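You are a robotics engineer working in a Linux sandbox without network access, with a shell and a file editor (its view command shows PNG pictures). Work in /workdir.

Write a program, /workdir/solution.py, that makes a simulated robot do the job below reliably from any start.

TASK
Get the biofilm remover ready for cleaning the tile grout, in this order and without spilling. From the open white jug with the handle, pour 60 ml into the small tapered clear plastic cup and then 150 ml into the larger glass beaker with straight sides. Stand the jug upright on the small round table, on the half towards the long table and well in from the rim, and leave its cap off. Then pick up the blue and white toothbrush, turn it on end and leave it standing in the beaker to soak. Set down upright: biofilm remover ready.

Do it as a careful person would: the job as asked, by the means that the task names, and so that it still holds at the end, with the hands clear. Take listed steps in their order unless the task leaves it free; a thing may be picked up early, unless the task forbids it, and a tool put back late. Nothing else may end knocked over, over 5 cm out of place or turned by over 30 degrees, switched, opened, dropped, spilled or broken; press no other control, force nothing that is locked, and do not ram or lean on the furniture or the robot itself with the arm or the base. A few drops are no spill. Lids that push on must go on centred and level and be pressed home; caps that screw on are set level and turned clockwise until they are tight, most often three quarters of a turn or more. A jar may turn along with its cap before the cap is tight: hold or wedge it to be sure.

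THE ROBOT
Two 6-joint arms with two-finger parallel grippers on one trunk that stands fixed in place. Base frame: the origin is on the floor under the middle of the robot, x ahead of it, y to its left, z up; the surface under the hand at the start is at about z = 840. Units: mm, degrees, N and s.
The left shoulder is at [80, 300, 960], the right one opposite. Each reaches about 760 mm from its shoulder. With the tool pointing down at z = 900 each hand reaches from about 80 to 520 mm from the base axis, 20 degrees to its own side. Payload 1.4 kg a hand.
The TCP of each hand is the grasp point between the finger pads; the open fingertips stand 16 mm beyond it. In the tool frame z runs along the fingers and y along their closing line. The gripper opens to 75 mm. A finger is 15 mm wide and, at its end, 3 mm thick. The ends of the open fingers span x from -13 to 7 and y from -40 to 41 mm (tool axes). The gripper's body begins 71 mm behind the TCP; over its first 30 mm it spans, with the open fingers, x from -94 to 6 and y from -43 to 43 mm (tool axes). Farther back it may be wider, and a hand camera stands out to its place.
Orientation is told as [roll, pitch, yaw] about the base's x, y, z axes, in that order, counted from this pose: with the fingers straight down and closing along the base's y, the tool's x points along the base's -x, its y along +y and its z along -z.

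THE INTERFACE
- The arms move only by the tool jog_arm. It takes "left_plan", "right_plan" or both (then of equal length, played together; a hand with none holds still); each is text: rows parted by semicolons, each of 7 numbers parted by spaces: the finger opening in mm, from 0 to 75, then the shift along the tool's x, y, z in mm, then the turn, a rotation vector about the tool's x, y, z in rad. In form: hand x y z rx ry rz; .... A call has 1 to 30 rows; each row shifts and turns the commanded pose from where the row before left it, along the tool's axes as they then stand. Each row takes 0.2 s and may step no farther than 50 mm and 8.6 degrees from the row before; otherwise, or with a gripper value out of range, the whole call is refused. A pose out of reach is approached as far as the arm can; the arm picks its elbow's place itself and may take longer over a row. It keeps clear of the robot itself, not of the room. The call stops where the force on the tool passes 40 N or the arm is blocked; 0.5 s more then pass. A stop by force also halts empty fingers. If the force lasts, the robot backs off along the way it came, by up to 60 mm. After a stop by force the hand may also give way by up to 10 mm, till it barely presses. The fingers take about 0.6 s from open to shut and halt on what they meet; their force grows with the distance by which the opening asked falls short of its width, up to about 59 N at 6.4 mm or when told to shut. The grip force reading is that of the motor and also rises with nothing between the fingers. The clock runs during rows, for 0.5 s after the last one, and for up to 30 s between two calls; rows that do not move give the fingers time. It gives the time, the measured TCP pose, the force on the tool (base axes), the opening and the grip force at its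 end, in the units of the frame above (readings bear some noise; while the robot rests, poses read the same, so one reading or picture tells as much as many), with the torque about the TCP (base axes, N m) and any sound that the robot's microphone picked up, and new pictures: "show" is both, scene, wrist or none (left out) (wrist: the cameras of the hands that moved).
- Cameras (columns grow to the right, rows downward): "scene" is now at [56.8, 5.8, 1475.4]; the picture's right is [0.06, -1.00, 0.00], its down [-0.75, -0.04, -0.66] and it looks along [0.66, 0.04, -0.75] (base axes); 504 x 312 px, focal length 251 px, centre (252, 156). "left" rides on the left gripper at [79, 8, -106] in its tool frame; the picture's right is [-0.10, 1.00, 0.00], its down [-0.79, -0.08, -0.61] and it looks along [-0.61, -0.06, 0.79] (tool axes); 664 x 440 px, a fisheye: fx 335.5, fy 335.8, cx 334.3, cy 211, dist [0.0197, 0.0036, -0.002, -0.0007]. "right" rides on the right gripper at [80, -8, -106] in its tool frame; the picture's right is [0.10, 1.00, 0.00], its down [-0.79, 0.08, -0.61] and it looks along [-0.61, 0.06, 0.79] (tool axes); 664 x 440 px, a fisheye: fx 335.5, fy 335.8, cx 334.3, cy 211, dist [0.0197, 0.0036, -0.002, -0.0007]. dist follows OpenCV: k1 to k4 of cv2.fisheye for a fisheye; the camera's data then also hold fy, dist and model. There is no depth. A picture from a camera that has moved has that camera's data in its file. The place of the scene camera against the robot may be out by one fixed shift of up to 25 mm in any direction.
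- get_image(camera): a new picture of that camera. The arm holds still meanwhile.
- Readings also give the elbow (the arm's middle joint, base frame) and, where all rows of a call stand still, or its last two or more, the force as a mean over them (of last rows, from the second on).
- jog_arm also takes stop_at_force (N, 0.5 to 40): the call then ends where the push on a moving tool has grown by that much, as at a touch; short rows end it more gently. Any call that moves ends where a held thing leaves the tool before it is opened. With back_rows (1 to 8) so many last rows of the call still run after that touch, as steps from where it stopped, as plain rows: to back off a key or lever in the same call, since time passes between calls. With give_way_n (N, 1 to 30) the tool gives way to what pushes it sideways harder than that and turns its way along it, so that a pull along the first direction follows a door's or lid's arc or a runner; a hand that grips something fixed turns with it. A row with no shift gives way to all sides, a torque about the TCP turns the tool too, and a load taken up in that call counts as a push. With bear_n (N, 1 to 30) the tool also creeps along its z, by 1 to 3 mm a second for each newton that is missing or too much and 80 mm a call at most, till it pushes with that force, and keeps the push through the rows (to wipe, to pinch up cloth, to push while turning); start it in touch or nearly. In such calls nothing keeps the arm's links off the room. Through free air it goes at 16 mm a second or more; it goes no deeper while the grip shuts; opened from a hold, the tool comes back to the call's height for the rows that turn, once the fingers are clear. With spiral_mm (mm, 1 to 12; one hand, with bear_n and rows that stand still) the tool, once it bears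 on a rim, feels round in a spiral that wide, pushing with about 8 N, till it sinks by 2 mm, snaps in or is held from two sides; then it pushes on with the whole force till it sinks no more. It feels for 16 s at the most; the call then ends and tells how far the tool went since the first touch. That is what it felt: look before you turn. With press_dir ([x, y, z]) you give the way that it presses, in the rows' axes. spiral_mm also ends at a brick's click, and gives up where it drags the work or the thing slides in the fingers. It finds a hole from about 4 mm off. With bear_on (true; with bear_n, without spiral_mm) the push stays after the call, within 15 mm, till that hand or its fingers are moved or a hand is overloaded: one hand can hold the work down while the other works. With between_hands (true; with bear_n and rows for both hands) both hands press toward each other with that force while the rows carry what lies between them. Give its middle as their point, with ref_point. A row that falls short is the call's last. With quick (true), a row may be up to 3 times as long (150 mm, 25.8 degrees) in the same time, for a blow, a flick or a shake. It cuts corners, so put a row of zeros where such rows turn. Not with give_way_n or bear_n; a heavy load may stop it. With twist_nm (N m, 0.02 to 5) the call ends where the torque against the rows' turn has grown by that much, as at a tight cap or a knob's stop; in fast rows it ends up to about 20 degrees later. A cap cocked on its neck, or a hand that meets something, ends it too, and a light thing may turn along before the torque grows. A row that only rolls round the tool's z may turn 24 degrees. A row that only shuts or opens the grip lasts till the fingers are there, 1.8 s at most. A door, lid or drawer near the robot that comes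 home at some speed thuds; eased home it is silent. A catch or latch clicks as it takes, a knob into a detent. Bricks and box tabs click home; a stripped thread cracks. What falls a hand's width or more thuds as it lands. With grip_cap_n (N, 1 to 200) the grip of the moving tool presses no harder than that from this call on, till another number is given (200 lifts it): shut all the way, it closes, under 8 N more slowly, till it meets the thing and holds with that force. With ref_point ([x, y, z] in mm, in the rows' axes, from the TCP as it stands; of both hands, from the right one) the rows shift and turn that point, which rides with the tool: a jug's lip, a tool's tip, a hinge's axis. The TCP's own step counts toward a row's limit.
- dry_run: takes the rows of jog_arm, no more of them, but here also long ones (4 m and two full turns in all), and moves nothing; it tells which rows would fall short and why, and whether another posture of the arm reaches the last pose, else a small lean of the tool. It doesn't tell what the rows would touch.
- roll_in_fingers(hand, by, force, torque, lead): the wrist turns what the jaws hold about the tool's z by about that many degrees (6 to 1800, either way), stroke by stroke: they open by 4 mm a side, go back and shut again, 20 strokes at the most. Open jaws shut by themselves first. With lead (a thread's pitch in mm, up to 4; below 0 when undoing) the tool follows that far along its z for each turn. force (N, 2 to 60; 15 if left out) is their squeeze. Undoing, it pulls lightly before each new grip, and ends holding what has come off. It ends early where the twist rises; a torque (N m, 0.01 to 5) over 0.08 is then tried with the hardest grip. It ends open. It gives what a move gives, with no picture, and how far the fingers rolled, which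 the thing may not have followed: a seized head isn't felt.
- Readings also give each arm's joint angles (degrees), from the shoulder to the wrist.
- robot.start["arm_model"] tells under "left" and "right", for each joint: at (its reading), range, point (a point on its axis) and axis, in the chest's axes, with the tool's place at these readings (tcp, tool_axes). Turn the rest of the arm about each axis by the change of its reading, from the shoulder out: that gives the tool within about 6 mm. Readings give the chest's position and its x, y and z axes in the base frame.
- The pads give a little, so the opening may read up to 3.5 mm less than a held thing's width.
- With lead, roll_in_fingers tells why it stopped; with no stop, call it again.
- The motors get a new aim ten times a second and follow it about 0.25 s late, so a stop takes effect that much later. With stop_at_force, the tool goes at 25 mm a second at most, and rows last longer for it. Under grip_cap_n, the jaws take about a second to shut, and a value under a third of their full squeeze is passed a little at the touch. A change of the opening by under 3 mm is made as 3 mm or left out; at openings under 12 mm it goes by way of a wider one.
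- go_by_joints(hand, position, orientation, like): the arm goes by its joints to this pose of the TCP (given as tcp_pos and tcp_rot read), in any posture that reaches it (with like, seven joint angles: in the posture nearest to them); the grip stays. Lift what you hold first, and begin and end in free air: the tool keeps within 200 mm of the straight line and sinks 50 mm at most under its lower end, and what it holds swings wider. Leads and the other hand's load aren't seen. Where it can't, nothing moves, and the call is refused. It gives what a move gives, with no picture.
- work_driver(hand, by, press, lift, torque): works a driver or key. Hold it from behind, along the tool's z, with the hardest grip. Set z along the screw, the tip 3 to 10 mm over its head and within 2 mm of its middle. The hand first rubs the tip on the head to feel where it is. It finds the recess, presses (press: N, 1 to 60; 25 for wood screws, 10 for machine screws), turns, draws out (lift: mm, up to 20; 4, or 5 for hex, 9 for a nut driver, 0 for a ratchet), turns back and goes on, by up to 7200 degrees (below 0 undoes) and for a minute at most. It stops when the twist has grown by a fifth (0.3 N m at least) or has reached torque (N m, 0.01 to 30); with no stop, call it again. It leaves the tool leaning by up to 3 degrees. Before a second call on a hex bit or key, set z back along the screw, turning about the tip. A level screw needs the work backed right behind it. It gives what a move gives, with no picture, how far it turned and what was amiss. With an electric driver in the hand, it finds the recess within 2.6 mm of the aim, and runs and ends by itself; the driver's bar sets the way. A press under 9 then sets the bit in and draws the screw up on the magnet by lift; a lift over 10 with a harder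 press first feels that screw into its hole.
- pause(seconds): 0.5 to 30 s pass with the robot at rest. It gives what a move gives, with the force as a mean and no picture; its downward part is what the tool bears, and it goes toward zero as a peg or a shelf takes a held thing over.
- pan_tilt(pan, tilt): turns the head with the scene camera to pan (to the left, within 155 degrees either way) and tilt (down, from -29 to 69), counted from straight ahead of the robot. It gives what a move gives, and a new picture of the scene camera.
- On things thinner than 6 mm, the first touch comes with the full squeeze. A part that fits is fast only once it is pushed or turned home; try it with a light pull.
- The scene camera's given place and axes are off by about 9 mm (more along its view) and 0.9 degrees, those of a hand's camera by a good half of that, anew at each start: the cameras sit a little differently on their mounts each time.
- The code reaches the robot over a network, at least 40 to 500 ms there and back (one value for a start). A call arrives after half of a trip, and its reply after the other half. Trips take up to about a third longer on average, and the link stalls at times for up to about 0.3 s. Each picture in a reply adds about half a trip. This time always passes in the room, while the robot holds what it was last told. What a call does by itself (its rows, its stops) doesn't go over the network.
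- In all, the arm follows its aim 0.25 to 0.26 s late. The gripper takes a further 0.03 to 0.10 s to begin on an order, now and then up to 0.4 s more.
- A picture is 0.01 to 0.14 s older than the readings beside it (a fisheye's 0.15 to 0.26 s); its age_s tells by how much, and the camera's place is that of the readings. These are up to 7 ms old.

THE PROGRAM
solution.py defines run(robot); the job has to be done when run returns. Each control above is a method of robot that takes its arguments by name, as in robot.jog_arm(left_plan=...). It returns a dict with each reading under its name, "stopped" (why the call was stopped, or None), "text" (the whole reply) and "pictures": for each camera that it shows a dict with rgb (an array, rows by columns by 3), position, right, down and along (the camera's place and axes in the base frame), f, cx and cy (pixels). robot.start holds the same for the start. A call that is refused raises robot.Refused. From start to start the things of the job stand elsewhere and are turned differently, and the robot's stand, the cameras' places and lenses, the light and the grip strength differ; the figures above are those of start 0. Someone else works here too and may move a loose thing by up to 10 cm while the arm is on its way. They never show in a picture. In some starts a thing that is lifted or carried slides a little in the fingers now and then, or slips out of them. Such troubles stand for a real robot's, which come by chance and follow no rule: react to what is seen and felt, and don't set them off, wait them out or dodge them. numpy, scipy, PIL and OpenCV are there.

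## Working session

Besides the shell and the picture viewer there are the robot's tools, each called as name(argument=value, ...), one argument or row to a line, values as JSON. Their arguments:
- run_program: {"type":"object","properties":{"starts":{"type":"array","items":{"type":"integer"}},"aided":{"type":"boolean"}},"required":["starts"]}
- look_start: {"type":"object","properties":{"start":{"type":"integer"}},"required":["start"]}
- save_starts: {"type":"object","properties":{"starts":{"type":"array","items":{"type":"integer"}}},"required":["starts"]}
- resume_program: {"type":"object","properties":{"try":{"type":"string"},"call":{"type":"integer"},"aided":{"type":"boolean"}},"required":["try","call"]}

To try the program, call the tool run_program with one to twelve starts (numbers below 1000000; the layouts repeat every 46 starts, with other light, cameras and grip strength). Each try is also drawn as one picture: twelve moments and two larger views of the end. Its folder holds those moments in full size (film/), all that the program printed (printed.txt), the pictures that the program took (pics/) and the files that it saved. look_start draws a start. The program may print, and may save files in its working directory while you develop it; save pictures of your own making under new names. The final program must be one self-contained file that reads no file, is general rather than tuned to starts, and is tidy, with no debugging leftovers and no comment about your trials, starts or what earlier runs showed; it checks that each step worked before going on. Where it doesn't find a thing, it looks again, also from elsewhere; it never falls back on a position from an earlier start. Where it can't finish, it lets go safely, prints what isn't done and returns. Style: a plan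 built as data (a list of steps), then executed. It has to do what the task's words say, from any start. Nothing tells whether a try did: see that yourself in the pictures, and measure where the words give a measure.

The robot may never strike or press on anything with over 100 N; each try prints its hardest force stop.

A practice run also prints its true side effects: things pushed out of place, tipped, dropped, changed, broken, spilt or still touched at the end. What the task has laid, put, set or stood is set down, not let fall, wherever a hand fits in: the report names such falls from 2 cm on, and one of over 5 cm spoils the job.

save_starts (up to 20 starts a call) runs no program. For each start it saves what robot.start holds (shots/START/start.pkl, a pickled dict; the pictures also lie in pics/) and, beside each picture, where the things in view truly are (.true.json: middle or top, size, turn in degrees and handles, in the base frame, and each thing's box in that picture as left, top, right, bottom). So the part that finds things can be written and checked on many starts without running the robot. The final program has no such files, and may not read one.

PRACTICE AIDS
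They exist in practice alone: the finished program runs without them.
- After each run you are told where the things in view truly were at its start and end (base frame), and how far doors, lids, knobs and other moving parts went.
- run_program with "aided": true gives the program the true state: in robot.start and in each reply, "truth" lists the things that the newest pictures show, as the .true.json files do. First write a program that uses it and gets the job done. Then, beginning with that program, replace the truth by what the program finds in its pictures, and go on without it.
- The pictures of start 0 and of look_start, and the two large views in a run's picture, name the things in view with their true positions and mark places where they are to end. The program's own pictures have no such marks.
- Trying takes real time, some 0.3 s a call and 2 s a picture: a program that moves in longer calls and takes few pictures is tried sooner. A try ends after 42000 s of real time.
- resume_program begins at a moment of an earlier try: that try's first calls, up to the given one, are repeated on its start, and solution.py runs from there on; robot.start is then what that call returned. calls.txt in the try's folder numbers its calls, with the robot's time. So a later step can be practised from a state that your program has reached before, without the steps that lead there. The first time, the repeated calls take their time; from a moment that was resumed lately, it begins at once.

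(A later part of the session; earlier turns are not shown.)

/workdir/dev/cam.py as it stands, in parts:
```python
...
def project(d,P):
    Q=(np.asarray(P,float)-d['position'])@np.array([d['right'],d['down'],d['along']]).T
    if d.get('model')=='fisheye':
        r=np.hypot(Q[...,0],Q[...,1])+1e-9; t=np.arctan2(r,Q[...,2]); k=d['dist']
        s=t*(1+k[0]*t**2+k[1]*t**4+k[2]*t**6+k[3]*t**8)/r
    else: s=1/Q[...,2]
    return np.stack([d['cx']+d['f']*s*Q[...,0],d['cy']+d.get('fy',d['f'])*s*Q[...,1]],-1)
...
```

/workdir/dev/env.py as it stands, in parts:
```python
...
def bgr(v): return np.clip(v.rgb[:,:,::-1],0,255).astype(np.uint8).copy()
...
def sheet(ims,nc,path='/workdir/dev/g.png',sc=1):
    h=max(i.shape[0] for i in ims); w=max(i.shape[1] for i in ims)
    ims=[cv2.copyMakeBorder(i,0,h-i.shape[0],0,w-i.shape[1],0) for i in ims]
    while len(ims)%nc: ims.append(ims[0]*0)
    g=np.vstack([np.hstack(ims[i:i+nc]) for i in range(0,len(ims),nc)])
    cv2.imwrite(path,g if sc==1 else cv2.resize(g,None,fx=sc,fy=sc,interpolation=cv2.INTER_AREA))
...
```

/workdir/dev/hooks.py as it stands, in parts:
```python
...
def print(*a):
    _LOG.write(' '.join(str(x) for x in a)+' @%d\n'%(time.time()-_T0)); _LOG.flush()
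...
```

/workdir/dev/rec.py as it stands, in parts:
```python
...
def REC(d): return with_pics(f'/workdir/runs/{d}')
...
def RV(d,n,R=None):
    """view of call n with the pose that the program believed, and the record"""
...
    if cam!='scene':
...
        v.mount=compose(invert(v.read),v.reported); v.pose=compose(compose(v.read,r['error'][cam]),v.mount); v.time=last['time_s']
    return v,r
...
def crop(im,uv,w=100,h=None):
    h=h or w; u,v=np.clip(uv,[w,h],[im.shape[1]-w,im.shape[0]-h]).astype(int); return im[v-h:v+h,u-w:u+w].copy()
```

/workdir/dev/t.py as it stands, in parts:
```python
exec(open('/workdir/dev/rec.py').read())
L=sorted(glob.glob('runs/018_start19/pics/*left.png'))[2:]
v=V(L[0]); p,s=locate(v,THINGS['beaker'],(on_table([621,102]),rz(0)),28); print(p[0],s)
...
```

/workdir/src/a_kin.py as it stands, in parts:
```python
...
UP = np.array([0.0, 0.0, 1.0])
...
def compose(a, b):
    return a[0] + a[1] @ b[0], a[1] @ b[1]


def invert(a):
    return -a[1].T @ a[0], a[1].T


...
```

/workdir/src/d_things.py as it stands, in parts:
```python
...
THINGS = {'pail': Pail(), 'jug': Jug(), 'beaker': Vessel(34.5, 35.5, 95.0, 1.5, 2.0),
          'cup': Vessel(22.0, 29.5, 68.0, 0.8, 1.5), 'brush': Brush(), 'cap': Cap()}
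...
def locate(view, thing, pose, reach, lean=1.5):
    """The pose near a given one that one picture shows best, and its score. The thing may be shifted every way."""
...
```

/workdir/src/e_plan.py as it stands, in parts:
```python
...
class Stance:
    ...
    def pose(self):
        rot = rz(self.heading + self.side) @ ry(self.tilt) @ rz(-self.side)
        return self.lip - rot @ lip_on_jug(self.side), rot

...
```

```bash
cd /workdir; cat src/e_plan.py
```

```text
# ---------------------------------------------------------------- planning: free moves and looks

PARK = {'left': (np.array([300.0, 380.0, 1030.0]), aim(15, 80)),
        'right': (np.array([250.0, -520.0, 1030.0]), aim(-48, 80))}


def joint_line(hand, start, goal):
    """Poses, each a short step from the last, on the way along which all joints turn evenly."""
    first, last = joints(hand, start)[0], joints(hand, goal)[0]
    coarse = [chain(hand, q)[0] for q in np.linspace(first, last, 9)]
    steps = max(max(np.linalg.norm(b[0] - a[0]) / 36, np.linalg.norm(turn_of(a[1].T @ b[1])) / 6.5)
                for a, b in zip(coarse, coarse[1:]))
    return [chain(hand, q)[0] for q in np.linspace(first, last, int(8 * steps) + 2)[1:]]


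def plan_travel(hand, start, goal, posts, other, carried=np.zeros((0, 3))):
    """Poses of a way that keeps the arm and what it carries off the table, the posts and the other arm."""
    tree = cKDTree(other)

    def clearance(pose):
        cloud = np.vstack([arm_cloud(hand, pose), place(pose, carried)])
        return min(room(cloud, posts), cloud[:, 2].min() - TABLE,
                   tree.query(cloud, distance_upper_bound=60)[0].min() - 15)

    def drawn_in(pose, back, up):
        return shifted(pose, up * UP + back * towards(bearing(ARM_BASE[hand] - pose[0])))

    routes = [[]]
    for back, up in ((50, 50), (110, 30), (50, 140), (150, 110), (220, 60)):
        first, last = drawn_in(start, back, up), drawn_in(goal, back, up)
        routes += [[first], [last], [first, last]]
    routes += [route[:1] + [PARK[hand]] + route[1:] for route in routes if len(route) != 1]
    wanted, best = min(25.0, clearance(start) - 2, clearance(goal) - 2), (0.0, None)
    for route in routes:
        if all(ease(hand, pose) > 3 for pose in route):
            stops = [start] + route + [goal]
            way = [pose for a, b in zip(stops, stops[1:]) for pose in joint_line(hand, a, b)]
            least = min(clearance(pose) for pose in way)
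            if least >= wanted:
                return way
            best = max(best, (least, way), key=lambda one: one[0])
    if best[1] is None:
        raise Trouble('the %s arm has no clear way' % hand)
    return best[1]


def camera_at(hand, spot, azimuth, dip):
    """Tool pose that puts the hand's camera on a spot."""
    rot = aim(azimuth, dip)
    return spot - rot @ CAMERA_ON_TOOL[hand], rot


def plan_look(hand, target, azimuth, distance, slope, posts):
    """A pose whose camera sees a point from as near as may be to an azimuth, a distance and a slope."""
    options = [(abs(aside) + farther / 3 + 1.5 * abs(steeper) + 0.6 * abs(askew), aside, farther, steeper, askew)
               for aside in range(-60, 61, 10) for farther in range(0, 301, 25)
               for steeper in (-16, -8, 0, 8) for askew in (-20, 0, 20)]
    for _, aside, farther, steeper, askew in sorted(options):
        sight = aim(azimuth + aside, slope + steeper)[:, 2]
        pose = camera_at(hand, target - (distance + farther) * sight, azimuth + aside + askew, slope + steeper + 21)
        if ease(hand, pose) > 12:
            cloud = arm_cloud(hand, pose)
            if min(room(cloud, posts), cloud[:, 2].min() - TABLE) > 40:
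                return pose
    raise Trouble('the %s hand has no place to look from' % hand)


# ---------------------------------------------------------------- planning: taking the jug

def body_grip(depth):
    """The tool in the jug's frame, across the body from behind, so far ahead of the jug's back."""
    return np.array([depth - 63.5, 0.0, 110.0]), aim(0, 13)


def neck_grip(azimuth, dip):
    return NECK - 7 * UP - 3 * towards(azimuth), aim(azimuth, dip)


def can_take(jug, grip, posts, spare=12.0):
    """Whether the right hand can go in and out behind the jug, and lift it."""
    poses = [shifted(compose(jug, grip), -back * jug[1][:, 0]) for back in (0, 45, 90)]
    return (min(ease('right', pose) for pose in poses + [shifted(poses[0], 70 * UP)]) > spare
            and min(room(place(pose, HAND_CLOUD), posts) for pose in poses) > 10)


def plan_twist(jug, posts, table):
    """One stroke that turns the standing jug by its neck, its back towards the right arm: grip and jug poses."""
    heading, found = heading_of(jug), []
    slides = [np.zeros(3)] + [far * towards(way) for far in (12, 24) for way in range(0, 360, 45)]

    def handy(pose):
        return (ease('right', pose) > 14 and ease('right', backed(pose, 50)) > 6
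                and room(place(pose, HAND_CLOUD), posts) > 20)

    for sense in (-1, 1):
        need = max(25.0, (sense * (radial(jug[0]) - heading)) % 360 - 35)
        angles = np.arange(0, need + 4, 4)

        def swept(slide):
            return [(jug[0] + slide * min(1.0, angle / 50), rz(heading + sense * angle)) for angle in angles]

        def crowding(slide):
            feet = np.vstack([place(pose, JUG_FOOT) for pose in swept(slide)[2::2]])
            return 8 * max(0.0, 16 - min(room(feet, posts), inside(table, feet).min())) + np.linalg.norm(slide)

        slide = min(slides, key=crowding)
        way, crowded = swept(slide), crowding(slide)
        for dip in (38, 28):
            for azimuth in range(-170, 181, 10):
                grip, count = neck_grip(azimuth, dip), 0
                while count < len(way) and handy(compose(way[count], grip)):
                    count += 1
                if count > 4:
                    left = angles[-1] - angles[count - 1]
                    beside_handle = max(0.0, 50 - abs(abs(azimuth) - 90)) * (0.3 if dip > 30 else 0.7)
                    found.append((left + 15 * (left > 15) + 0.3 * need + crowded + beside_handle + 5 * (dip < 30),
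                                  grip, way[:count]))
    if not found:
        raise Trouble('the jug cannot be reached by its neck')
    return min(found, key=lambda one: one[0])[1:]


def plan_stand(grip, posts, table, brush):
    """Poses for the jug on the small table's half towards the long table, the best first.

    They keep away from the rim and from other things, and leave the hand room to take the toothbrush.
    """
    spots = place(table, block((-36, 170), (-150, 150), (0, 0), 12)[::2])
    others = [post for post in posts if post[3] > 30]
    grips = [g for g in UPENDING_GRIPS + MOVING_GRIPS if first_grip(brush, [g], others, 10) is not None][:6:5]
    hands = [place(compose(brush, g), hand_cloud(BRUSH_OPENING)) for g in grips]
    found = []
    for spot in spots[inside(table, spots) > 95]:
        ahead = place(invert(table), spot)[0]
        for heading in radial(spot) + np.arange(-70, 81, 10):
            jug = (spot, rz(heading))
            foot = place(jug, JUG_FOOT)
            free, rim = room(foot, posts), inside(table, foot).min()
            if free > 10 and rim > 45:
                handy = max([room(hand, posts_of('jug', jug)) for hand in hands], default=30.0)
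                found.append((0.15 * max(0, 32 - free) ** 2 + max(0, 15 - ahead) + max(0, -ahead) + max(0, 22 - handy)
                              + 0.3 * max(0, 95 - rim) + 0.1 * abs(heading - radial(spot)), jug))
    return (jug for _, jug in sorted(found, key=lambda one: one[0]) if can_take(jug, grip, posts))


# ---------------------------------------------------------------- planning: the pours

TILT_ALIGN, TILT_READY, TILT_MOST = 42.0, 57.0, 92.0


class Stance:
    """The jug by the place of its lip, its heading, the side that it tips to (from the spout) and its tilt."""

    def __init__(self, lip, heading, side, tilt):
        self.lip, self.heading, self.side, self.tilt = np.array(lip, float), heading, side, tilt

    def but(self, **changes):
        return Stance(**{**vars(self), **changes})

    def toward(self, other, share):
        return Stance(**{k: v + share * (getattr(other, k) - v) for k, v in vars(self).items()})

    def pose(self):
        rot = rz(self.heading + self.side) @ ry(self.tilt) @ rz(-self.side)
        return self.lip - rot @ lip_on_jug(self.side), rot

    def raised(self, by):
        return self.but(lip=self.lip + by * UP)


def lip_on_jug(side):
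    return NECK + NECK_RADIUS * towards(side)


def upright(jug, side):
    """The stance of an upright jug."""
    return Stance(place(jug, lip_on_jug(side)), heading_of(jug), side, 0.0)


def beside(stance):
    """The upright jug where a tilted one has its body."""
    return upright((on_table(place(stance.pose(), [0, 0, 70])), rz(stance.heading)), stance.side)


def load_cloud(grip):
    return np.vstack([JUG_CLOUD, place(grip, HAND_CLOUD)])


def by_height(posts):
    """The posts that the jug is lifted over, and those that it has to go round."""
    return [post for post in posts if post[3] <= 150], [post for post in posts if post[3] > 150]


def pouring_stance(vessel, heading, side, tilt, cloud, posts, margin=18.0):
    """The lowest stance with the lip over a vessel (x, y, radius, height)."""
    lip = on_table(vessel, vessel[3] + 32) - 7 * towards(heading + side)
    stance = Stance(lip, heading, side, tilt)
    return stance.raised(max(0.0, margin - headroom(place(stance.pose(), cloud), by_height(posts)[0], 12, 10.0)))


def plan_pour(vessel, grip, posts):
    """Cost, heading and side of the pours that clear everything, the lowest and roomiest first."""
    cloud, tall = load_cloud(grip), by_height(posts)[1]
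    ahead, found = radial(on_table(vessel)), []
    for side in (90, 80, 70, -90, -80, -70):
        for heading in ahead + np.arange(-52, 53, 4):
            stances = [pouring_stance(vessel, heading, side, tilt, cloud, posts) for tilt in (TILT_READY, 72, 88)]
            spare = min(ease('right', compose(s.pose(), grip)) for s in stances)
            free = min(room(place(s.pose(), cloud), tall) for s in stances)
            if spare > 6 and free > 12:
                found.append((stances[1].lip[2] - TABLE + 0.5 * (90 - abs(side)) + 25 * (side < 0) + max(0, 35 - free)
                              + max(0, 20 - spare) + 0.2 * abs(heading - ahead), heading, side))
    return sorted(found)


def plan_carry(start, goal, grip, posts, margin=30.0):
    """Stances from one to another, lifted so that the whole way between them is clear; None if there is no way."""
    cloud, (low, tall) = load_cloud(grip), by_height(posts)
    legs = int(max(np.linalg.norm((goal.lip - start.lip)[:2]) / 90, abs(goal.heading - start.heading) / 25,
                   abs(goal.tilt - start.tilt) / 22)) + 1
    for detour in (0, 30, 60, 90, 120):
        fine = []
        for share in np.linspace(0, 1, 4 * legs + 1):
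            stance = start.toward(goal, share)
            stance = stance.but(lip=stance.lip - detour * math.sin(math.pi * share) * towards(radial(stance.lip)))
            fine.append(stance.raised(TABLE - place(stance.pose(), cloud)[:, 2].min()))
        lifts = [margin - headroom(place(s.pose(), cloud), low, 20, 10.0) for s in fine]
        way = [fine[k].raised(max(lifts[max(0, k - 4):k + 5])) for k in range(0, len(fine), 4)]
        between = [way[k // 4].toward(way[min(legs, k // 4 + 1)], k % 4 / 4) for k in range(1, len(fine))]
        if (min(room(place(s.pose(), cloud), tall) for s in between) > 10
                and min(ease('right', compose(s.pose(), grip)) for s in way) > 2):
            return way
    return None


def plan_watch(vessel, busy, posts, height):
    """A pose for the left hand from which it sees a vessel from the side, clear of the busy points."""
    tree = cKDTree(busy)
    others = [post for post in posts if post[3] > 40 and np.hypot(post[0] - vessel[0], post[1] - vessel[1]) > 1]
    options = []
    for azimuth in range(85, 200, 5):
        hidden = 0.0
        for x, y, radius, _ in others:
            along, across = (rz(-azimuth) @ [x - vessel[0], y - vessel[1], 0])[:2]
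            if 0 < along < 220:
                hidden = max(hidden, min(1.0, (radius + vessel[2] + 6 - abs(across)) / (2 * vessel[2])))
        for distance in range(220, 470, 10):
            for askew in (-24, 0, 24):
                options.append((distance + 130 * hidden + 0.5 * abs(askew), azimuth, distance, askew))
    for _, azimuth, distance, askew in sorted(options):
        dip = math.degrees(math.atan2(height, distance - vessel[2])) + 13
        pose = camera_at('left', on_table(vessel, height) + distance * towards(azimuth), azimuth + 180 + askew, dip)
        if ease('left', pose) > 10:
            cloud = arm_cloud('left', pose)
            if room(cloud, posts) > 25 and tree.query(cloud, distance_upper_bound=45)[0].min() > 40:
                return pose
    raise Trouble('the left hand has no place to watch from')


# ---------------------------------------------------------------- planning: the toothbrush

def brush_grip(along, azimuth, dip, lean=0.0):
    """The tool in the toothbrush's frame, on the blue grip, with the fingertips just on the table."""
    rot = rx(lean) @ aim(azimuth, dip)
    tips = np.array([[7.0, 0.0, 16.0], [-13.0, 0.0, 16.0]]) @ rot.T
    return np.array([along, 0.0, 0.0]) - tips[np.argmin(tips[:, 2])], rot


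# With the first grips the hand can stand the brush head down; with the others it can only move it on the table.
UPENDING_GRIPS = [brush_grip(-42, 180, dip, lean) for lean in (0, 7, -7, 13, -13) for dip in (98, 91)]
MOVING_GRIPS = [brush_grip(along, azimuth, dip) for dip in (62, 55, 48, 41, 34) for along in (-28, -10)
                for azimuth in (180, 0)]


def first_grip(brush, grips, posts, spare):
    """The first of the grips with which the right hand can come down on the toothbrush and lift it."""
    for grip in grips:
        pose = compose(brush, grip)
        if (ease('right', pose) > spare and ease('right', shifted(pose, 45 * UP)) > spare / 2
                and room(place(pose, hand_cloud(BRUSH_OPENING)), posts) > 8):
            return grip
    return None


def plan_relay(grip, posts, table):
    """A place to lay the held toothbrush from which it can be taken with an upending grip."""
    spots = place(table, block((-340, 200), (-240, 240), (0, 0), 20)[::2])
    spots = spots[(inside(table, spots) > 30) & (np.linalg.norm((spots - ARM_BASE['right'])[:, :2], axis=1) < 580)]
    found = []
    for spot in spots:
        for heading in range(0, 360, 15):
            brush = (spot, rz(heading))
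            cloud = place(brush, BRUSH_CLOUD)
            free = min(room(cloud, posts), inside(table, cloud).min())
            if free > 25 and first_grip(brush, [grip], posts, 16) is not None:
                for rank, second in enumerate(UPENDING_GRIPS[::2]):
                    if first_grip(brush, [second], posts, 16) is not None:
                        spare = min(ease('right', compose(brush, g)) for g in (grip, second))
                        found.append((5 * rank + max(0, 40 - spare) + 0.5 * max(0, 55 - free), brush))
                        break
    if not found:
        raise Trouble('there is no place to lay the toothbrush for a new grip')
    return min(found, key=lambda one: one[0])[1]


def head_down(tip, azimuth, lean):
    """The toothbrush's pose with the tip of its head at a point, its handle leaning along an azimuth."""
    rot = rz(azimuth) @ ry(90 + lean) @ rx(180)
    return tip - rot @ [95.0, 0.0, 4.0], rot


def plan_dip(beaker, grip, posts):
    """The azimuth from which the hand has most room to lower the toothbrush into the beaker."""
    found = []
    for azimuth in radial(beaker) + np.arange(-50, 51, 5):
        poses = [compose(head_down(beaker + high * UP, azimuth, lean), grip)
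                 for high, lean in ((120, 0), (50, 0), (0, 0), (0, 10))]
        poses.append(shifted(poses[-1], -70 * towards(azimuth)))
        spare = min(ease('right', pose) for pose in poses)
        free = min(room(place(pose, hand_cloud(BRUSH_OPENING)), posts) for pose in poses)
        found.append((min(spare, 25) + min(free, 35) - 100 * (min(spare, free) < 4), azimuth))
    value, azimuth = max(found)
    if value < 0:
        raise Trouble('the hand cannot reach over the beaker')
    return azimuth
```

```bash
cd /workdir; cat dev/aid1.py dev/pourx.py dev/hooks.py dev/mk.sh dev/env.py dev/rec.py dev/pics.py dev/mock2.py
```

```text
def first_look(s):
    s.robot.get_image(camera='scene')
    s.places={n:true_pose(s.robot,n) for n in TRUE}; s.table=(s.places['beaker'][0]+[72,-228,0],rz(45))
def refind(s,name,view):
    if s.robot.seen.get(TRUE[name])!=s.robot.n: s.robot.get_image(camera='scene')
    old=s.places[name]; s.places[name]=true_pose(s.robot,name); t=s.robot.truth[TRUE[name]]
    print('## refind',name,'moved',s.places[name][0]-old[0],'%.0f'%wrap(heading_of(s.places[name])-heading_of(old)),'tilt',t['tilt'],'err',[turn_of(a.error[1]) for a in(s.left,s.right)],s.right.error[0])
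    return np.linalg.norm(s.places[name][0]-old[0])
def close_look(s,name): return refind(s,name,s.right.picture())<20
def see_load(s):
    s.right.picture(); j=true_jug(s.robot,s.load.pose[1]); g=compose(invert(j),s.right.pose)
    print('## grip true-ish',g[0],turn_of(g[1]@s.load.grip[1].T))
    if np.linalg.norm(g[0]-s.load.grip[0])<45: s.load.grip=g
def align(s,name,stance):
    s.right.picture(); j=true_jug(s.robot,s.load.pose[1]); p=s.load.pose
    print('## align lip true-goal',place(j,lip_on_jug(stance.side))-stance.lip,'true-est',place(j,lip_on_jug(stance.side))-place(p,lip_on_jug(stance.side)),turn_of(j[1]@p[1].T),'side',stance.side,'hd %.0f'%stance.heading)
Job.first_look,Job.refind,Job.close_look,Job.see_load,Job.align=first_look,refind,close_look,see_load,align
Job.dose=lambda s,*a: None
Job.watch_height=70
def dose(s,name,amount,heading,side):
    vessel=posts_of(name,s.places[name])[0]; posts=s.posts(); cloud=load_cloud(s.load.grip)
    def at(t,up=0):
        st=pouring_stance(vessel,heading,side,t,cloud,posts).raised(up); s.tag=(name,t); s.bring(st)
        j=true_jug(s.robot,s.load.pose[1]); print('## tilt',t,'lip err',place(j,lip_on_jug(side))-st.lip,'lip z %.0f'%(st.lip[2]-840),'true tilt',s.robot.truth[TRUE['jug']]['tilt'])
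    def watch(sec):
        t0=s.right.time
        for _ in range(12):
            v=s.left.picture(True); print('## stir %.3f t %.1f'%(g.stir(v),v.time))
            if s.left.time-t0>sec: break
        s.right.picture()
    at(42,12); s.left.picture(); s.see_load()
    t=57 if s.onset is None else s.onset-5
    at(t-3,6); s.see_load(); at(t)
    v=s.left.picture(); p,sc=locate(v,THINGS[name],s.places[name],30); print('## gauge',p[0]-s.places[name][0],'%.2f'%sc,'dist %.0f'%np.linalg.norm(v.pose[0]-p[0]))
    g=Gauge(v,THINGS[name],p); g.stir(s.left.picture()); s.right.picture()
    for _ in range(16):
        t+=2; at(t); st=g.stir(s.left.picture()); print('## stir %.3f'%st)
        if 0.015<st<0.07: st=g.stir(s.left.picture(True)); print('## stir %.3f'%st)
        if st>0.07 or t>=85: break
    if name=='cup':
        watch(2.5); at(t-8); watch(1.3); at(t+0.5); watch(2.5); at(t-8); watch(1.3); s.onset=t+1
    else:
        watch(3); at(t+2); watch(3); at(t-6); watch(1.3); at(t+3); watch(4.5); at(t-6); watch(1.3)
    s.tag=None
def after(s):
    for name in('cup','beaker'):
        for h in(55,90,130,190):
            try: s.travel(s.left,plan_watch(posts_of(name,s.places[name])[0],s.right.cloud(),s.posts(),h)); s.tag=(name,'after',h); s.left.picture()
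            except Trouble as e: print('## no view',e)
    s.tag=None; s.travel(s.left,PARK['left'])
def pick(s): Job.watch_height=(60,90,130,60,90,150,110)[int(abs(s.robot.start["right_tcp_pos"][0]*10+s.robot.start["left_tcp_pos"][2]*10))%7]; print('## watch',Job.watch_height)
Job.dose=dose
PLAN.insert(5,('after',after,())); PLAN.insert(0,('pick',pick,()))


# ======================= development hooks (never in the final program)
import os, sys, time, pickle, threading, traceback
_wd=threading.Timer(WATCHDOG,lambda: os._exit(3)); _wd.daemon=True; _wd.start()
_T0=time.time(); _LOG=open('log.txt','w'); _REC=[]
np.set_printoptions(precision=1,suppress=True,linewidth=200)
def print(*a):
    _LOG.write(' '.join(str(x) for x in a)+' @%d\n'%(time.time()-_T0)); _LOG.flush()
TRUE=dict(pail=None,jug='biofilm remover jug',beaker='lab beaker',cup='dosing cup',brush='toothbrush',cap='jug cap')
class Spy:
    def __init__(s,robot):
        s._r=robot; s.start=robot.start; s.Refused=robot.Refused; s.n=0; s.truth={}; s.seen={}; s.eat(robot.start); s.job=None; pickle.dump(robot.start,open('start.pkl','wb'))
    def eat(s,r):
        for t in r.get('truth') or []: s.truth[t['name']]=t; s.seen[t['name']]=s.n
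    def __getattr__(s,name):
        f=getattr(s._r,name)
        def call(**k):
            s.n+=1
            assert s.n<1500
            try: r=f(**k)
            except s.Refused as e:
                _REC.append(dict(n=s.n,call=name,args=k,refused=str(e),stack=[])); print('%3d REFUSED'%s.n,name,e,k if name!='jog_arm' else ''); raise
            s.eat(r); s.last=r
            st=[x.name for x in traceback.extract_stack()[:-1] if x.name not in('<module>','call','run','_run')][-5:]
            rec={kk:v for kk,v in r.items() if kk not in('pictures','text')}; rec.update(n=s.n,call=name,args=k,stack=st,real=time.time()-_T0)
            j=s.job
            if j is not None: rec.update(places=dict(j.places),table=j.table,error={a.hand:a.error for a in(j.left,j.right)},grip=j.load and j.load.grip,brush_grip=j.brush_grip,tag=getattr(j,'tag',None))
            _REC.append(rec)
            if s.n%4==0: s.dump()
            h=k.get('hand') or k.get('camera') or ('left' if 'left_plan' in k else 'right'); h=h if h!='scene' else 'right'
            if 'time_s' not in r: print('%3d %s %s'%(s.n,name,k),'/'.join(st[-4:])); return r
            print('%3d t=%.1f %s %s'%(s.n,r['time_s'],name,h),'/'.join(st[-3:]),r[h+'_tcp_pos'],'w',r[h+'_width'],'F',r[h+'_force'],('STOPPED '+str(r['stopped'])) if r.get('stopped') else '')
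            return r
        return call
    def dump(s): pickle.dump(_REC,open('rec.pkl','wb'))
def true_pose(spy,name):
    if name=='pail': return on_table(np.array(spy.truth['pail handle']['pivot'])),rz(0)
    t=spy.truth[TRUE[name]]
    return on_table(t['centre']),rz(t['yaw']+180*(name=='jug'))
def true_jug(spy,R0):
    t=spy.truth[TRUE['jug']]; c=np.array(t['centre']); hv=np.array(t['handles'][0])-c
    def res(w):
        R=turn(w)@R0
        return np.r_[R@[-28.5,0,84]-hv,1.5*wrap(bearing(-R[:,0])-t['yaw']),1.5*(math.degrees(math.acos(min(1,R[2,2])))-t['tilt'])]
    R=turn(least_squares(res,np.zeros(3)+1e-2).x)@R0
    return c-R@[0,0,98],R
_init=Job.__init__
def _init2(s,robot): _init(s,robot); robot.job=s
Job.__init__=_init2
_move=Load.move
def _move2(s,jug,borne=1.0):
    try: return _move(s,jug,borne)
    finally:
        p=s.pose; print('      load err',p[0]-jug[0],turn_of(p[1]@jug[1].T),'dq',joints('right',s.arm.read)[0]-joints('right',s.arm.as_read(compose(jug,s.grip)))[0],'borne',borne)
Load.move=_move2
_run=run
def run(robot):
    spy=Spy(robot)
    try: _run(spy)
    except BaseException: print('## EXC',traceback.format_exc())
    finally: spy.dump(); print('## END')
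#!/bin/bash
# mk.sh WATCHDOG extra.py...   builds solution.py with dev hooks
cd /workdir; W=$1; shift
(cat src/[a-z]_*.py; echo; echo "WATCHDOG=$W"; cat dev/hooks.py; for f in "$@"; do cat dev/$f; done) > solution.py
import sys,glob,time,json,pickle,os; sys.path.insert(0,'/workdir/dev')
exec(''.join(open(f).read() for f in sorted(glob.glob('/workdir/src/[a-f]_*.py'))))
from cam import load; from lay import layout
def V(path,opening=75):
    v=View(load(path))
    for h in ('left','right'):
        if path.endswith(h+'.png'): v.cover(h,opening)
    return v
def bgr(v): return np.clip(v.rgb[:,:,::-1],0,255).astype(np.uint8).copy()
def dots(im,uv,col=(0,255,0),sc=1,r=1):
    for p in np.reshape(uv,(-1,2)):
        if np.abs(p).max()<5000: cv2.circle(im,(int((p[0]+.5)*sc*16),int((p[1]+.5)*sc*16)),int(r*16),col,-1,cv2.LINE_AA,4)
def sheet(ims,nc,path='/workdir/dev/g.png',sc=1):
    h=max(i.shape[0] for i in ims); w=max(i.shape[1] for i in ims)
    ims=[cv2.copyMakeBorder(i,0,h-i.shape[0],0,w-i.shape[1],0) for i in ims]
    while len(ims)%nc: ims.append(ims[0]*0)
    g=np.vstack([np.hstack(ims[i:i+nc]) for i in range(0,len(ims),nc)])
    cv2.imwrite(path,g if sc==1 else cv2.resize(g,None,fx=sc,fy=sc,interpolation=cv2.INTER_AREA))
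np.set_printoptions(precision=1,suppress=True,linewidth=170)
exec(open('/workdir/dev/env.py').read())
TRUE=dict(jug='biofilm remover jug',beaker='lab beaker',cup='dosing cup',brush='toothbrush',cap='jug cap')
from cam import with_pics
def REC(d): return with_pics(f'/workdir/runs/{d}')
def rpy(r): return rz(r[2])@ry(r[1])@rx(r[0])@FINGERS_DOWN
def readpose(r,h): return np.array(r[h+'_tcp_pos']),rpy(r[h+'_tcp_rot'])
def tr(r,n):
    for t in r.get('truth') or []:
        if t['name']==TRUE.get(n,n): return t
def true_jug(t,R0):
    c=np.array(t['centre']); hv=np.array(t['handles'][0])-c
    def res(w):
        R=turn(w)@R0
        return np.r_[R@[-28.5,0,84]-hv,1.5*wrap(bearing(-R[:,0])-t['yaw']),1.5*(math.degrees(math.acos(min(1,R[2,2])))-t['tilt'])]
    R=turn(least_squares(res,np.zeros(3)+1e-2).x)@R0
    return c-R@[0,0,98],R
def RV(d,n,R=None):
    """view of call n with the pose that the program believed, and the record"""
    R=R or REC(d); r=[x for x in R if x['n']==n][0]; cam=r['pic'][:-4].split('_')[-1]; v=View(load(r['pic']))
    if cam!='scene':
        last=[x for x in R if x['n']<=n and 'time_s' in x][-1]; v.read=readpose(last,cam); v.pivot=v.read[0]; v.cover(cam,last[cam+'_width'])
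        v.mount=compose(invert(v.read),v.reported); v.pose=compose(compose(v.read,r['error'][cam]),v.mount); v.time=last['time_s']
    return v,r
def truths(R,n):
    T={}
    for x in R:
        if x['n']<=n:
            for t in x.get('truth') or []: T[t['name']]=t
    out={k:(on_table(T[v]['centre']),rz(T[v]['yaw']+180*(k=='jug'))) for k,v in TRUE.items() if v in T}
    if 'pail handle' in T: out['pail']=(on_table(T['pail handle']['pivot']),rz(0))
    return out
def show(im,v,thing,pose,col=(0,255,0),sc=1,r=.7):
    eye=place(invert(pose),v.pose[0]); o=thing.outline(eye)
    if len(o): dots(im,v.project(place(pose,o[:,:3])),col,sc,r)
    else: dots(im,v.project(place(pose,thing.marks(eye)[0][1])),col,sc,r)
def crop(im,uv,w=100,h=None):
    h=h or w; u,v=np.clip(uv,[w,h],[im.shape[1]-w,im.shape[0]-h]).astype(int); return im[v-h:v+h,u-w:u+w].copy()
"""pics.py ncol scale run:filter[:cam] ...  -> dev/g.png"""
exec(open('/workdir/dev/rec.py').read())
nc,sc=int(sys.argv[1]),float(sys.argv[2]); ims=[]
for a in sys.argv[3:]:
    d,f,*c=a.split(':')
    for r in REC(d):
        if 'pic' in r and (f=='' or any(x in r['stack'] or x==str(r['n']) for x in f.split(','))) and (not c or c[0] in r['pic'].split('/')[-1]):
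            im=cv2.imread(r['pic']); cv2.putText(im,'%s %d %s %s'%(d[4:],r['n'],r['pic'][-9:-4],'/'.join(r['stack'][-3:])),(3,16),0,0.55,(0,255,255),2); ims.append(im)
sheet(ims,nc,sc=sc); print(len(ims))
"""kinematic stand-in with things attached to the hand; catches exceptions and endless loops"""
import sys,pickle,json,copy,importlib.util,os,glob
sys.path.insert(0,'/workdir/dev')
exec(open('/workdir/src/a_kin.py').read())
def rpy(r): return rz(r[2])@ry(r[1])@rx(r[0])@FINGERS_DOWN
class Refused(Exception): pass
class Mock:
    Refused=Refused
    def __init__(s,st):
        s.start=pickle.load(open(f'/workdir/shots/{st}/start.pkl','rb')); th={}
        for c in ['scene','left','right']:
            for t in json.load(open(f'/workdir/shots/{st}/pics/000_{c}.true.json'))['things']: th.setdefault(t['name'],t)
        b=th['lab beaker']['centre']; th.setdefault('jug cap',dict(name='jug cap',centre=[b[0]-27,b[1]-329,851],yaw=0,tilt=0))
        s.start['truth']=list(th.values()); s.d=copy.deepcopy(s.start); s.th={t['name']:t for t in s.d['truth']}; s.held=None
        s.cmd={h:(np.array(s.d[h+'_tcp_pos']),rpy(s.d[h+'_tcp_rot'])) for h in('left','right')}; s.open={'left':75,'right':75}
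        s.P={n:(np.array(s.th[n]['centre']),rz(s.th[n]['yaw'])) for n in('biofilm remover jug','toothbrush')}
    def out(s,cam=None):
        for h in s.cmd:
            p=s.cmd[h]; w=s.open[h]
            if h=='right':
                if w<5 and not s.held:
                    n=min(s.P,key=lambda n:np.linalg.norm(s.P[n][0]-p[0])-60*(n[0]=='b')*(p[0][2]>900)+200*(n[0]=='b')*(p[0][2]<900)); s.held=(n,compose(invert(p),s.P[n]),14 if n[0]=='t' else 34 if p[0][2]>1000 else 60)
                if w>=5: s.held=None
                if s.held:
                    n,rel,w=s.held
                    if w==60:
                        q0=q=joints(h,p)[0]
                        for _ in range(6): q=q0+9*give(h,q,place(rel,[0,0,-43]))
                        lo,hi=0,1
                        for k in np.linspace(1,0,41):
                            p=chain(h,q0+k*(q-q0))[0]
                            if place(compose(p,rel),[0,0,-98])[2]>839: break
                    c,R=s.P[n]=compose(p,rel)
                    s.th[n].update(centre=list(c),handles=[list(c+R@[28.5,0,84])],yaw=bearing(R[:,0]),tilt=math.degrees(math.acos(min(1,R[2,2]))))
            s.d[h+'_tcp_pos']=[round(float(x),1) for x in p[0]]; s.d[h+'_tcp_rot']=list(Rotation.from_matrix(p[1]@FINGERS_DOWN).as_euler('xyz',degrees=True)); s.d[h+'_width']=w; s.d[h+'_finger_force']=59*bool(s.held)
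        s.d['time_s']+=1; r=dict(s.d); r['stopped']=None; r['pictures']={}
        if cam:
            pic=dict(s.start['pictures'][cam])
            if cam!='scene':
                t0=(np.array(s.start[cam+'_tcp_pos']),rpy(s.start[cam+'_tcp_rot'])); t=(np.array(s.d[cam+'_tcp_pos']),rpy(s.d[cam+'_tcp_rot']))
                c=compose(t,compose(invert(t0),(np.array(pic['position']),np.array([pic['right'],pic['down'],pic['along']]).T)))
                pic.update(position=c[0],right=c[1][:,0],down=c[1][:,1],along=c[1][:,2],rgb=np.full_like(pic['rgb'],90))
            r['pictures'][cam]=pic
        return r
    def jog_arm(s,left_plan=None,right_plan=None,**k):
        for h,pl in (('left',left_plan),('right',right_plan)):
            if not pl: continue
            rows=pl.split(';'); assert len(rows)<=30
            for row in rows:
                v=np.array(row.split(),float); assert np.linalg.norm(v[1:4])<=50 and np.linalg.norm(v[4:])<=0.1501,row
                s.cmd[h]=compose(s.cmd[h],(v[1:4],turn(np.degrees(v[4:])))); s.open[h]=v[0]
                if ease(h,s.cmd[h])<-1: print('MOCK out of reach',h,s.cmd[h][0].round(),joints(h,s.cmd[h]))
        return s.out('left' if k.get('show') else None)
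    def go_by_joints(s,hand,position,orientation,**k):
        s.cmd[hand]=(np.array(position),rpy(orientation)); return s.out()
    def pause(s,**k): return s.out()
    def get_image(s,camera): return {k:v for k,v in s.out(camera).items() if k in('stopped','truth','pictures')}
    def pan_tilt(s,**k): return s.out('scene')
if __name__=='__main__':
  for st in sys.argv[1:]:
    os.makedirs('/tmp/mock'+st,exist_ok=True); os.chdir('/tmp/mock'+st)
    sp=importlib.util.spec_from_file_location('sol','/workdir/solution.py'); m=importlib.util.module_from_spec(sp); sp.loader.exec_module(m)
    m.run(Mock(int(st))); t=open('log.txt').read(); print(st,t[t.index('## EXC'):][-700:] if '## EXC' in t else 'OK '+t.split('\n')[-3][:12]+t.split('\n')[-2])
```

```bash
cd /workdir; for s in 0 1 2 3 5; do echo "=== $s"; grep '^##' runs/024_start$s/log.txt | grep -v 'grip true' | cut -c1-170 | awk 'NR<=70'; done 2>&1 | cut -c1-150 | head -230
```

```text
=== 0
## pick @0
## watch 110 @0
## look over the table @0
## pick up the jug @28
## refind jug moved [0. 0. 0.] 0 tilt 0 err [array([-0.2, -2.2, -0.9]), array([-0.8, -1.9, -2.7])] [-5.6  0.1 -6.4] @40
## refind jug moved [0. 0. 0.] 0 tilt 0 err [array([-0.2, -2.2, -0.9]), array([-0.8, -1.9, -2.7])] [-5.6  0.1 -6.4] @45
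## refind jug moved [-1.4  3.8 -6.4] 2 tilt 0 err [array([-0.2, -2.2, -0.9]), array([-0.5, -1.4, -2.5])] [-5.6  0.1 -6.5] @84
## refind jug moved [0. 0. 0.] 0 tilt 0 err [array([-0.2, -2.2, -0.9]), array([-0.5, -1.4, -2.5])] [-5.6  0.1 -6.5] @92
## pour 60 ml into the cup @105
## refind cup moved [0. 0. 0.] 0 tilt 0 err [array([-0.2, -2.2, -0.9]), array([-0.5, -1.4, -2.5])] [-5.6  0.1 -6.5] @117
## align lip true-goal [-1.3  0.8 -3.2] true-est [ 0. -0. -0.] [ 0.  0. -0.] side 70.0 hd 4 @145
## tilt 42 lip err [-0.3  2.6 -1.9] lip z 196 true tilt 42 @147
## tilt 54 lip err [ 1.1 -3.4 -5.2] lip z 162 true tilt 55 @187
## tilt 57 lip err [-0.6  1.4  1.9] lip z 148 true tilt 57 @326
## gauge [5.8 1.3 4.2] 0.37 dist 287 @341
## tilt 59 lip err [-0.3 -2.3 -5. ] lip z 143 true tilt 59 @382
## stir 0.000 @385
## tilt 61 lip err [ 0.1 -0.  -3. ] lip z 137 true tilt 61 @526
## stir 0.018 @540
## stir 0.011 @607
## tilt 63 lip err [ 0.1 -0.6  2. ] lip z 131 true tilt 63 @685
## stir 0.004 @698
## tilt 65 lip err [ 1.8 -0.5  1.3] lip z 125 true tilt 65 @843
## stir 0.000 @858
## tilt 67 lip err [ 0.5 -1.   4.3] lip z 119 true tilt 66 @1006
## stir 0.003 @1021
## tilt 69 lip err [-0.1 -0.7 -4.1] lip z 113 true tilt 69 @1174
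## stir 0.002 @1188
## tilt 71 lip err [ 0.1  0.1 -2.9] lip z 113 true tilt 71 @1331
## stir 0.367 @1349
## stir 0.473 t 73.8 @1507
## stir 0.401 t 74.7 @1668
## stir 0.324 t 75.5 @1822
## tilt 63 lip err [ 0.   2.5 -4.1] lip z 131 true tilt 63 @2008
## stir 0.168 t 77.3 @2152
## stir 0.101 t 78.1 @2292
## tilt 71.5 lip err [-0.2 -1.8  9.2] lip z 113 true tilt 71 @2464
## stir 0.210 t 79.9 @2614
## stir 0.060 t 80.7 @2781
## stir 0.018 t 81.5 @2930
## stir 0.022 t 82.4 @3082
## tilt 63 lip err [-1.   4.4 -6.1] lip z 131 true tilt 63 @3259
## stir 0.001 t 84.2 @3386
## stir 0.067 t 85.0 @3447
## pour 150 ml into the beaker @3521
## refind beaker moved [0. 0. 0.] 0 tilt 0 err [array([-0.2, -2.2, -0.9]), array([-0.5, -1.4, -2.5])] [-5.6  0.1 -6.5] @3532
## align lip true-goal [-1.1  4.1 -5.7] true-est [ 0. -0.  0.] [ 0.  0. -0.] side 90.0 hd 11 @3559
## tilt 42 lip err [ 0.2  0.2 -1.6] lip z 195 true tilt 42 @3562
## tilt 64 lip err [ 0.4 -3.7  5.5] lip z 139 true tilt 64 @3572
## tilt 67 lip err [ 1.2 -2.3  1.6] lip z 132 true tilt 67 @3667
## gauge [ 3.  -2.7  7.2] 0.47 dist 248 @3671
## tilt 69 lip err [-0.1 -0.1  1.2] lip z 131 true tilt 69 @3686
## stir 0.002 @3689
## tilt 71 lip err [-0.1  0.8 -2.9] lip z 130 true tilt 72 @3746
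## stir 0.000 @3761
## tilt 73 lip err [ 0.4  0.9 -0.2] lip z 128 true tilt 73 @3888
## stir 0.001 @3901
## tilt 75 lip err [ 0.2 -0.9 -0.1] lip z 127 true tilt 75 @4010
## stir 0.002 @4025
## tilt 77 lip err [-0.1 -0.6 -0.8] lip z 127 true tilt 77 @4145
## stir 0.041 @4157
## stir 0.107 @4269
## stir 0.189 t 106.1 @4388
## stir 0.200 t 107.0 @4513
## stir 0.201 t 107.8 @4638
## tilt 79 lip err [ 0.  -1.6 -2.2] lip z 127 true tilt 79 @4801
## stir 0.229 t 109.5 @4936
## stir 0.332 t 110.3 @5084
## stir 0.246 t 111.2 @5237
## stir 0.256 t 112.0 @5372
=== 1
## pick @0
## watch 60 @0
## look over the table @0
## pick up the jug @29
## refind jug moved [0. 0. 0.] 0 tilt 0 err [array([-1.2,  3.5,  2.1]), array([ 1.7,  1. , -0.8])] [-3.7  0.1 -4. ] @44
## refind jug moved [0. 0. 0.] 0 tilt 0 err [array([-1.2,  3.5,  2.1]), array([ 1.7,  1. , -0.8])] [-3.7  0.1 -4. ] @57
## refind jug moved [ 12.2 -20.7   3. ] 3 tilt 0 err [array([-1.2,  3.5,  2.1]), array([-1. ,  2.5,  1.6])] [-2.7 -0.1 -2.8] @96
## refind jug moved [0. 0. 0.] 0 tilt 0 err [array([-1.2,  3.5,  2.1]), array([-1. ,  2.5,  1.6])] [-2.7 -0.1 -2.8] @103
## refind jug moved [-0.3 -4.9  1.6] -0 tilt 0 err [array([-1.2,  3.5,  2.1]), array([-1. ,  2.2,  1.3])] [-2.6 -0.1 -2.7] @134
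## refind jug moved [0. 0. 0.] 0 tilt 0 err [array([-1.2,  3.5,  2.1]), array([-1. ,  2.2,  1.3])] [-2.6 -0.1 -2.7] @142
## pour 60 ml into the cup @159
## refind cup moved [0. 0. 0.] 0 tilt 0 err [array([-1.2,  3.5,  2.1]), array([-1. ,  2.2,  1.3])] [-2.6 -0.1 -2.7] @171
## align lip true-goal [-1.4  6.8 -5.7] true-est [-0. -0.  0.] [-0. -0. -0.] side 80.0 hd -1 @207
## tilt 42 lip err [0.6 4.2 0.5] lip z 196 true tilt 42 @209
## tilt 54 lip err [ 0.6  0.2 -0.8] lip z 162 true tilt 54 @217
## tilt 57 lip err [-0.  -1.5  0.2] lip z 148 true tilt 57 @222
## gauge [5.2 0.9 6.4] 0.32 dist 269 @225
## tilt 59 lip err [-0.7 -0.2 -0.6] lip z 142 true tilt 59 @234
## stir 0.014 @237
## tilt 61 lip err [-1.   1.1 -0.3] lip z 137 true tilt 61 @240
## stir 0.004 @242
## tilt 63 lip err [-0.5  1.8 -2.5] lip z 131 true tilt 64 @245
## stir 0.000 @247
## tilt 65 lip err [-0.1  1.1  0.7] lip z 125 true tilt 65 @292
## stir 0.002 @317
## tilt 67 lip err [1.2 3.1 3. ] lip z 119 true tilt 67 @475
## stir 0.004 @499
## tilt 69 lip err [ 0.   1.3 -3. ] lip z 113 true tilt 70 @652
## stir 0.001 @675
## tilt 71 lip err [-0.4  3.  -2.8] lip z 106 true tilt 72 @817
## stir 0.004 @840
## tilt 73 lip err [ 0.6  3.1 -0.7] lip z 102 true tilt 73 @990
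## stir 0.160 @1016
## stir 0.258 t 99.6 @1193
## stir 0.266 t 100.5 @1357
## stir 0.339 t 101.4 @1524
## tilt 65 lip err [-1.7  5.7 -4.2] lip z 125 true tilt 66 @1730
## stir 0.292 t 103.4 @1858
## stir 0.331 t 104.3 @1966
## tilt 73.5 lip err [0.5 2.2 2.5] lip z 101 true tilt 74 @2149
## stir 0.308 t 106.3 @2283
## stir 0.420 t 107.1 @2431
## stir 0.090 t 108.0 @2587
## tilt 65 lip err [-0.7  5.7 -3.2] lip z 125 true tilt 66 @2801
## stir 0.214 t 110.0 @2944
## stir 0.005 t 110.9 @3095
## pour 150 ml into the beaker @3256
## refind beaker moved [0. 0. 0.] 0 tilt 0 err [array([-1.2,  3.5,  2.1]), array([-1. ,  2.2,  1.3])] [-2.6 -0.1 -2.7] @3268
## align lip true-goal [ -2.8   7.8 -11.4] true-est [ 0.  0. -0.] [-0.  0.  0.] side 90.0 hd 11 @3300
## tilt 42 lip err [-1.4  4.   2.6] lip z 218 true tilt 42 @3303
## tilt 66 lip err [  0.    2.3 -11.3] lip z 146 true tilt 67 @3374
## tilt 69 lip err [0.4 2.9 3.8] lip z 132 true tilt 69 @3547
## gauge [  7.4 -14.8   9.4] 0.28 dist 244 @3570
## tilt 71 lip err [-0.1  2.4 -0.3] lip z 130 true tilt 71 @3720
## stir 0.000 @3754
## tilt 73 lip err [-0.1  1.9 -2.3] lip z 128 true tilt 73 @3862
## stir 0.000 @3881
## tilt 75 lip err [-0.6  1.2 -4.6] lip z 127 true tilt 75 @3986
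## stir 0.000 @4022
## tilt 77 lip err [-0.8  2.4 -1.2] lip z 127 true tilt 77 @4160
## stir 0.004 @4184
## tilt 79 lip err [0.2 3.5 0.7] lip z 127 true tilt 79 @4348
## stir 0.031 @4376
## stir 0.115 @4541
## stir 0.128 t 134.5 @4713
## stir 0.146 t 135.4 @4878
## stir 0.133 t 136.3 @5051
## tilt 81 lip err [1.2 3.5 4.1] lip z 127 true tilt 81 @5270
=== 2
## pick @0
## watch 60 @0
## look over the table @0
## pick up the jug @31
## refind jug moved [0. 0. 0.] 0 tilt 0 err [array([-0.7, -3.3,  0.2]), array([-0.1,  0.1,  0.6])] [-2.   0.  -2.3] @40
## refind jug moved [0. 0. 0.] 0 tilt 0 err [array([-0.7, -3.3,  0.2]), array([-0.1,  0.1,  0.6])] [-2.   0.  -2.3] @47
## refind jug moved [-1.3 -0.3  2.7] -0 tilt 0 err [array([-0.7, -3.3,  0.2]), array([0.3, 0.5, 0.9])] [-1.9  0.  -2.2] @87
## refind jug moved [0. 0. 0.] 0 tilt 0 err [array([-0.7, -3.3,  0.2]), array([0.3, 0.5, 0.9])] [-1.9  0.  -2.2] @93
## refind jug moved [-1.   1.3  1.7] 2 tilt 0 err [array([-0.7, -3.3,  0.2]), array([0.4, 0.5, 1.1])] [-2.  -0.  -2.3] @121
## refind jug moved [0. 0. 0.] 0 tilt 0 err [array([-0.7, -3.3,  0.2]), array([0.4, 0.5, 1.1])] [-2.  -0.  -2.3] @129
## dropped @140
## refind jug moved [0. 0. 0.] 0 tilt 0 err [array([-0.7, -3.3,  0.2]), array([0.6, 0.4, 1. ])] [-2.2 -0.  -2.4] @168
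## refind jug moved [0. 0. 0.] 0 tilt 0 err [array([-0.7, -3.3,  0.2]), array([0.6, 0.4, 1. ])] [-2.2 -0.  -2.4] @176
## pour 60 ml into the cup @192
## refind cup moved [0. 0. 0.] 0 tilt 0 err [array([-0.7, -3.3,  0.2]), array([0.6, 0.4, 1. ])] [-2.2 -0.  -2.4] @206
## align lip true-goal [ 0.3 -3.6 -2.7] true-est [-0.  -0.5 -7.5] [-0.6  1.1 -0.1] side -80.0 hd 7 @230
## tilt 42 lip err [ -0.8  -1.  -12.4] lip z 260 true tilt 42 @232
## tilt 54 lip err [ 1.9 -0.4 -6. ] lip z 206 true tilt 54 @241
## tilt 57 lip err [ 1.6 -1.8 -1.2] lip z 193 true tilt 57 @247
## gauge [-11.6   8.2   2.9] 0.38 dist 404 @250
## tilt 59 lip err [ 0.4 -2.2  0.5] lip z 184 true tilt 59 @260
## stir 0.005 @263
## tilt 61 lip err [-0.7 -0.5  1.2] lip z 180 true tilt 61 @265
## stir 0.005 @268
## tilt 63 lip err [ 0.1 -3.6  1.1] lip z 176 true tilt 63 @270
## stir 0.000 @273
## tilt 65 lip err [ 0.1 -2.6  5.6] lip z 168 true tilt 65 @276
## stir 0.000 @279
## tilt 67 lip err [-0.1 -2.5  8.8] lip z 164 true tilt 67 @340
## stir 0.000 @370
## tilt 69 lip err [-1.  -2.1  4.5] lip z 159 true tilt 69 @500
## stir 0.002 @532
## tilt 71 lip err [ 0.7 -1.9  2.9] lip z 153 true tilt 71 @703
## stir 0.002 @737
## tilt 73 lip err [-0.3 -2.3 -0.7] lip z 149 true tilt 73 @903
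## stir 0.166 @939
## stir 0.163 t 123.2 @1125
## stir 0.120 t 124.2 @1298
## stir 0.082 t 125.2 @1474
## tilt 65 lip err [  0.8 -11.4 -20.8] lip z 168 true tilt 65 @1705
## stir 0.095 t 127.4 @1855
## stir 0.229 t 128.3 @1981
## tilt 73.5 lip err [ 1.3  0.4 13.8] lip z 148 true tilt 74 @2210
## stir 0.229 t 130.5 @2372
## stir 0.209 t 131.6 @2559
## stir 0.358 t 132.5 @2757
## tilt 65 lip err [  0.8  -9.4 -19.9] lip z 168 true tilt 65 @3025
## stir 0.238 t 134.8 @3177
## stir 0.057 t 135.8 @3278
## EXC Traceback (most recent call last):
## END @3471
=== 3
## pick @0
## watch 130 @0
## look over the table @0
## pick up the jug @29
## refind jug moved [0. 0. 0.] 0 tilt 0 err [array([ 0.6, -0.7,  0.7]), array([-1.7,  0.3,  7.3])] [-2.4  0.  -2.7] @39
## refind jug moved [0. 0. 0.] 0 tilt 0 err [array([ 0.6, -0.7,  0.7]), array([-1.7,  0.3,  7.3])] [-2.4  0.  -2.7] @44
## refind jug moved [ 4.3 -8.9 -4.6] 1 tilt 0 err [array([ 0.6, -0.7,  0.7]), array([-1.8,  0.4,  7.4])] [-2.1 -0.1 -2.3] @79
## refind jug moved [0. 0. 0.] 0 tilt 0 err [array([ 0.6, -0.7,  0.7]), array([-1.8,  0.4,  7.4])] [-2.1 -0.1 -2.3] @86
## refind jug moved [-4.1 -3.3  0.1] -1 tilt 0 err [array([ 0.6, -0.7,  0.7]), array([-1.4,  0.2,  7.3])] [-2.9 -0.4 -3.2] @116
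## EXC Traceback (most recent call last):
## END @116
=== 5
## pick @0
## watch 130 @0
## look over the table @0
## pick up the jug @30
## refind jug moved [0. 0. 0.] 0 tilt 0 err [array([-0.7,  1.6, -0.1]), array([ 1.3, -0.8, -4.3])] [-3.2  0.  -3.6] @41
## refind jug moved [0. 0. 0.] 0 tilt 0 err [array([-0.7,  1.6, -0.1]), array([ 1.3, -0.8, -4.3])] [-3.2  0.  -3.6] @53
## dropped @69
## refind jug moved [0. 0. 0.] 0 tilt 0 err [array([-0.7,  1.6, -0.1]), array([ 1. , -1. , -4.6])] [-2.8  0.1 -3.2] @102
## refind jug moved [0. 0. 0.] 0 tilt 0 err [array([-0.7,  1.6, -0.1]), array([ 1. , -1. , -4.6])] [-2.8  0.1 -3.2] @112
## pour 60 ml into the cup @129
## refind cup moved [0. 0. 0.] 0 tilt 0 err [array([-0.7,  1.6, -0.1]), array([ 1. , -1. , -4.6])] [-2.8  0.1 -3.2] @141
## align lip true-goal [-1.3  1.5 -1.3] true-est [0.3 0.9 0.9] [ 0.2 -0.6  0.1] side 70.0 hd 2 @170
## tilt 42 lip err [ 0.7  2.2 -1. ] lip z 196 true tilt 42 @172
## tilt 54 lip err [ 1.1 -5.3 -0.6] lip z 162 true tilt 54 @218
## tilt 57 lip err [-0.9  3.7 -0.2] lip z 148 true tilt 57 @301
## gauge [-6.8 12.6 10.3] 0.39 dist 321 @305
## tilt 59 lip err [-0.1  0.6  0.3] lip z 143 true tilt 58 @316
## stir 0.008 @319
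## tilt 61 lip err [ 1.  -0.3 -0.5] lip z 137 true tilt 61 @322
## stir 0.019 @326
## stir 0.011 @331
## tilt 63 lip err [1.1 1.2 2.6] lip z 131 true tilt 62 @393
## stir 0.000 @445
## tilt 65 lip err [ 0.1  1.  -0.1] lip z 125 true tilt 65 @546
## stir 0.000 @601
```

```bash
cd /workdir; cat > dev/lv.py <<'EOF'
"""lv.py run vessel [half] : crops of left pictures during dose"""
exec(open('/workdir/dev/rec.py').read())
d,name=sys.argv[1:3]; R=REC(d); ims=[]; pose=None
L=[r for r in R if 'pic' in r and r['pic'].endswith('left.png') and r.get('tag') and r['tag'][0]==name and r['tag'][1]!=42]
v,r=RV(d,L[0]['n'],R); pose,sc=locate(v,THINGS[name],r['places'][name],30); fix=compose(invert(v.reported),v.pose)
first=int(sys.argv[3]) if len(sys.argv)>3 else -14
for r in L[:1]+L[first:]:
    v,_=RV(d,r['n'],R); uv=v.project(pose[0]+THINGS[name].height*.6*UP); h=int(75*335/np.linalg.norm(pose[0]-v.pose[0]))
    im=cv2.resize(crop(bgr(v),uv,int(h*.7),h)[::-1,::-1],(280,400),interpolation=cv2.INTER_CUBIC)
    cv2.putText(im,'%d %s t%.1f'%(r['n'],r['tag'][1],v.time),(3,16),0,0.55,(0,255,255),2); ims.append(im)
sheet(ims,5); print(len(L),sc)
EOF
python3 dev/lv.py 024_start0 cup
```

```text
21 0.3667723045417133
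```

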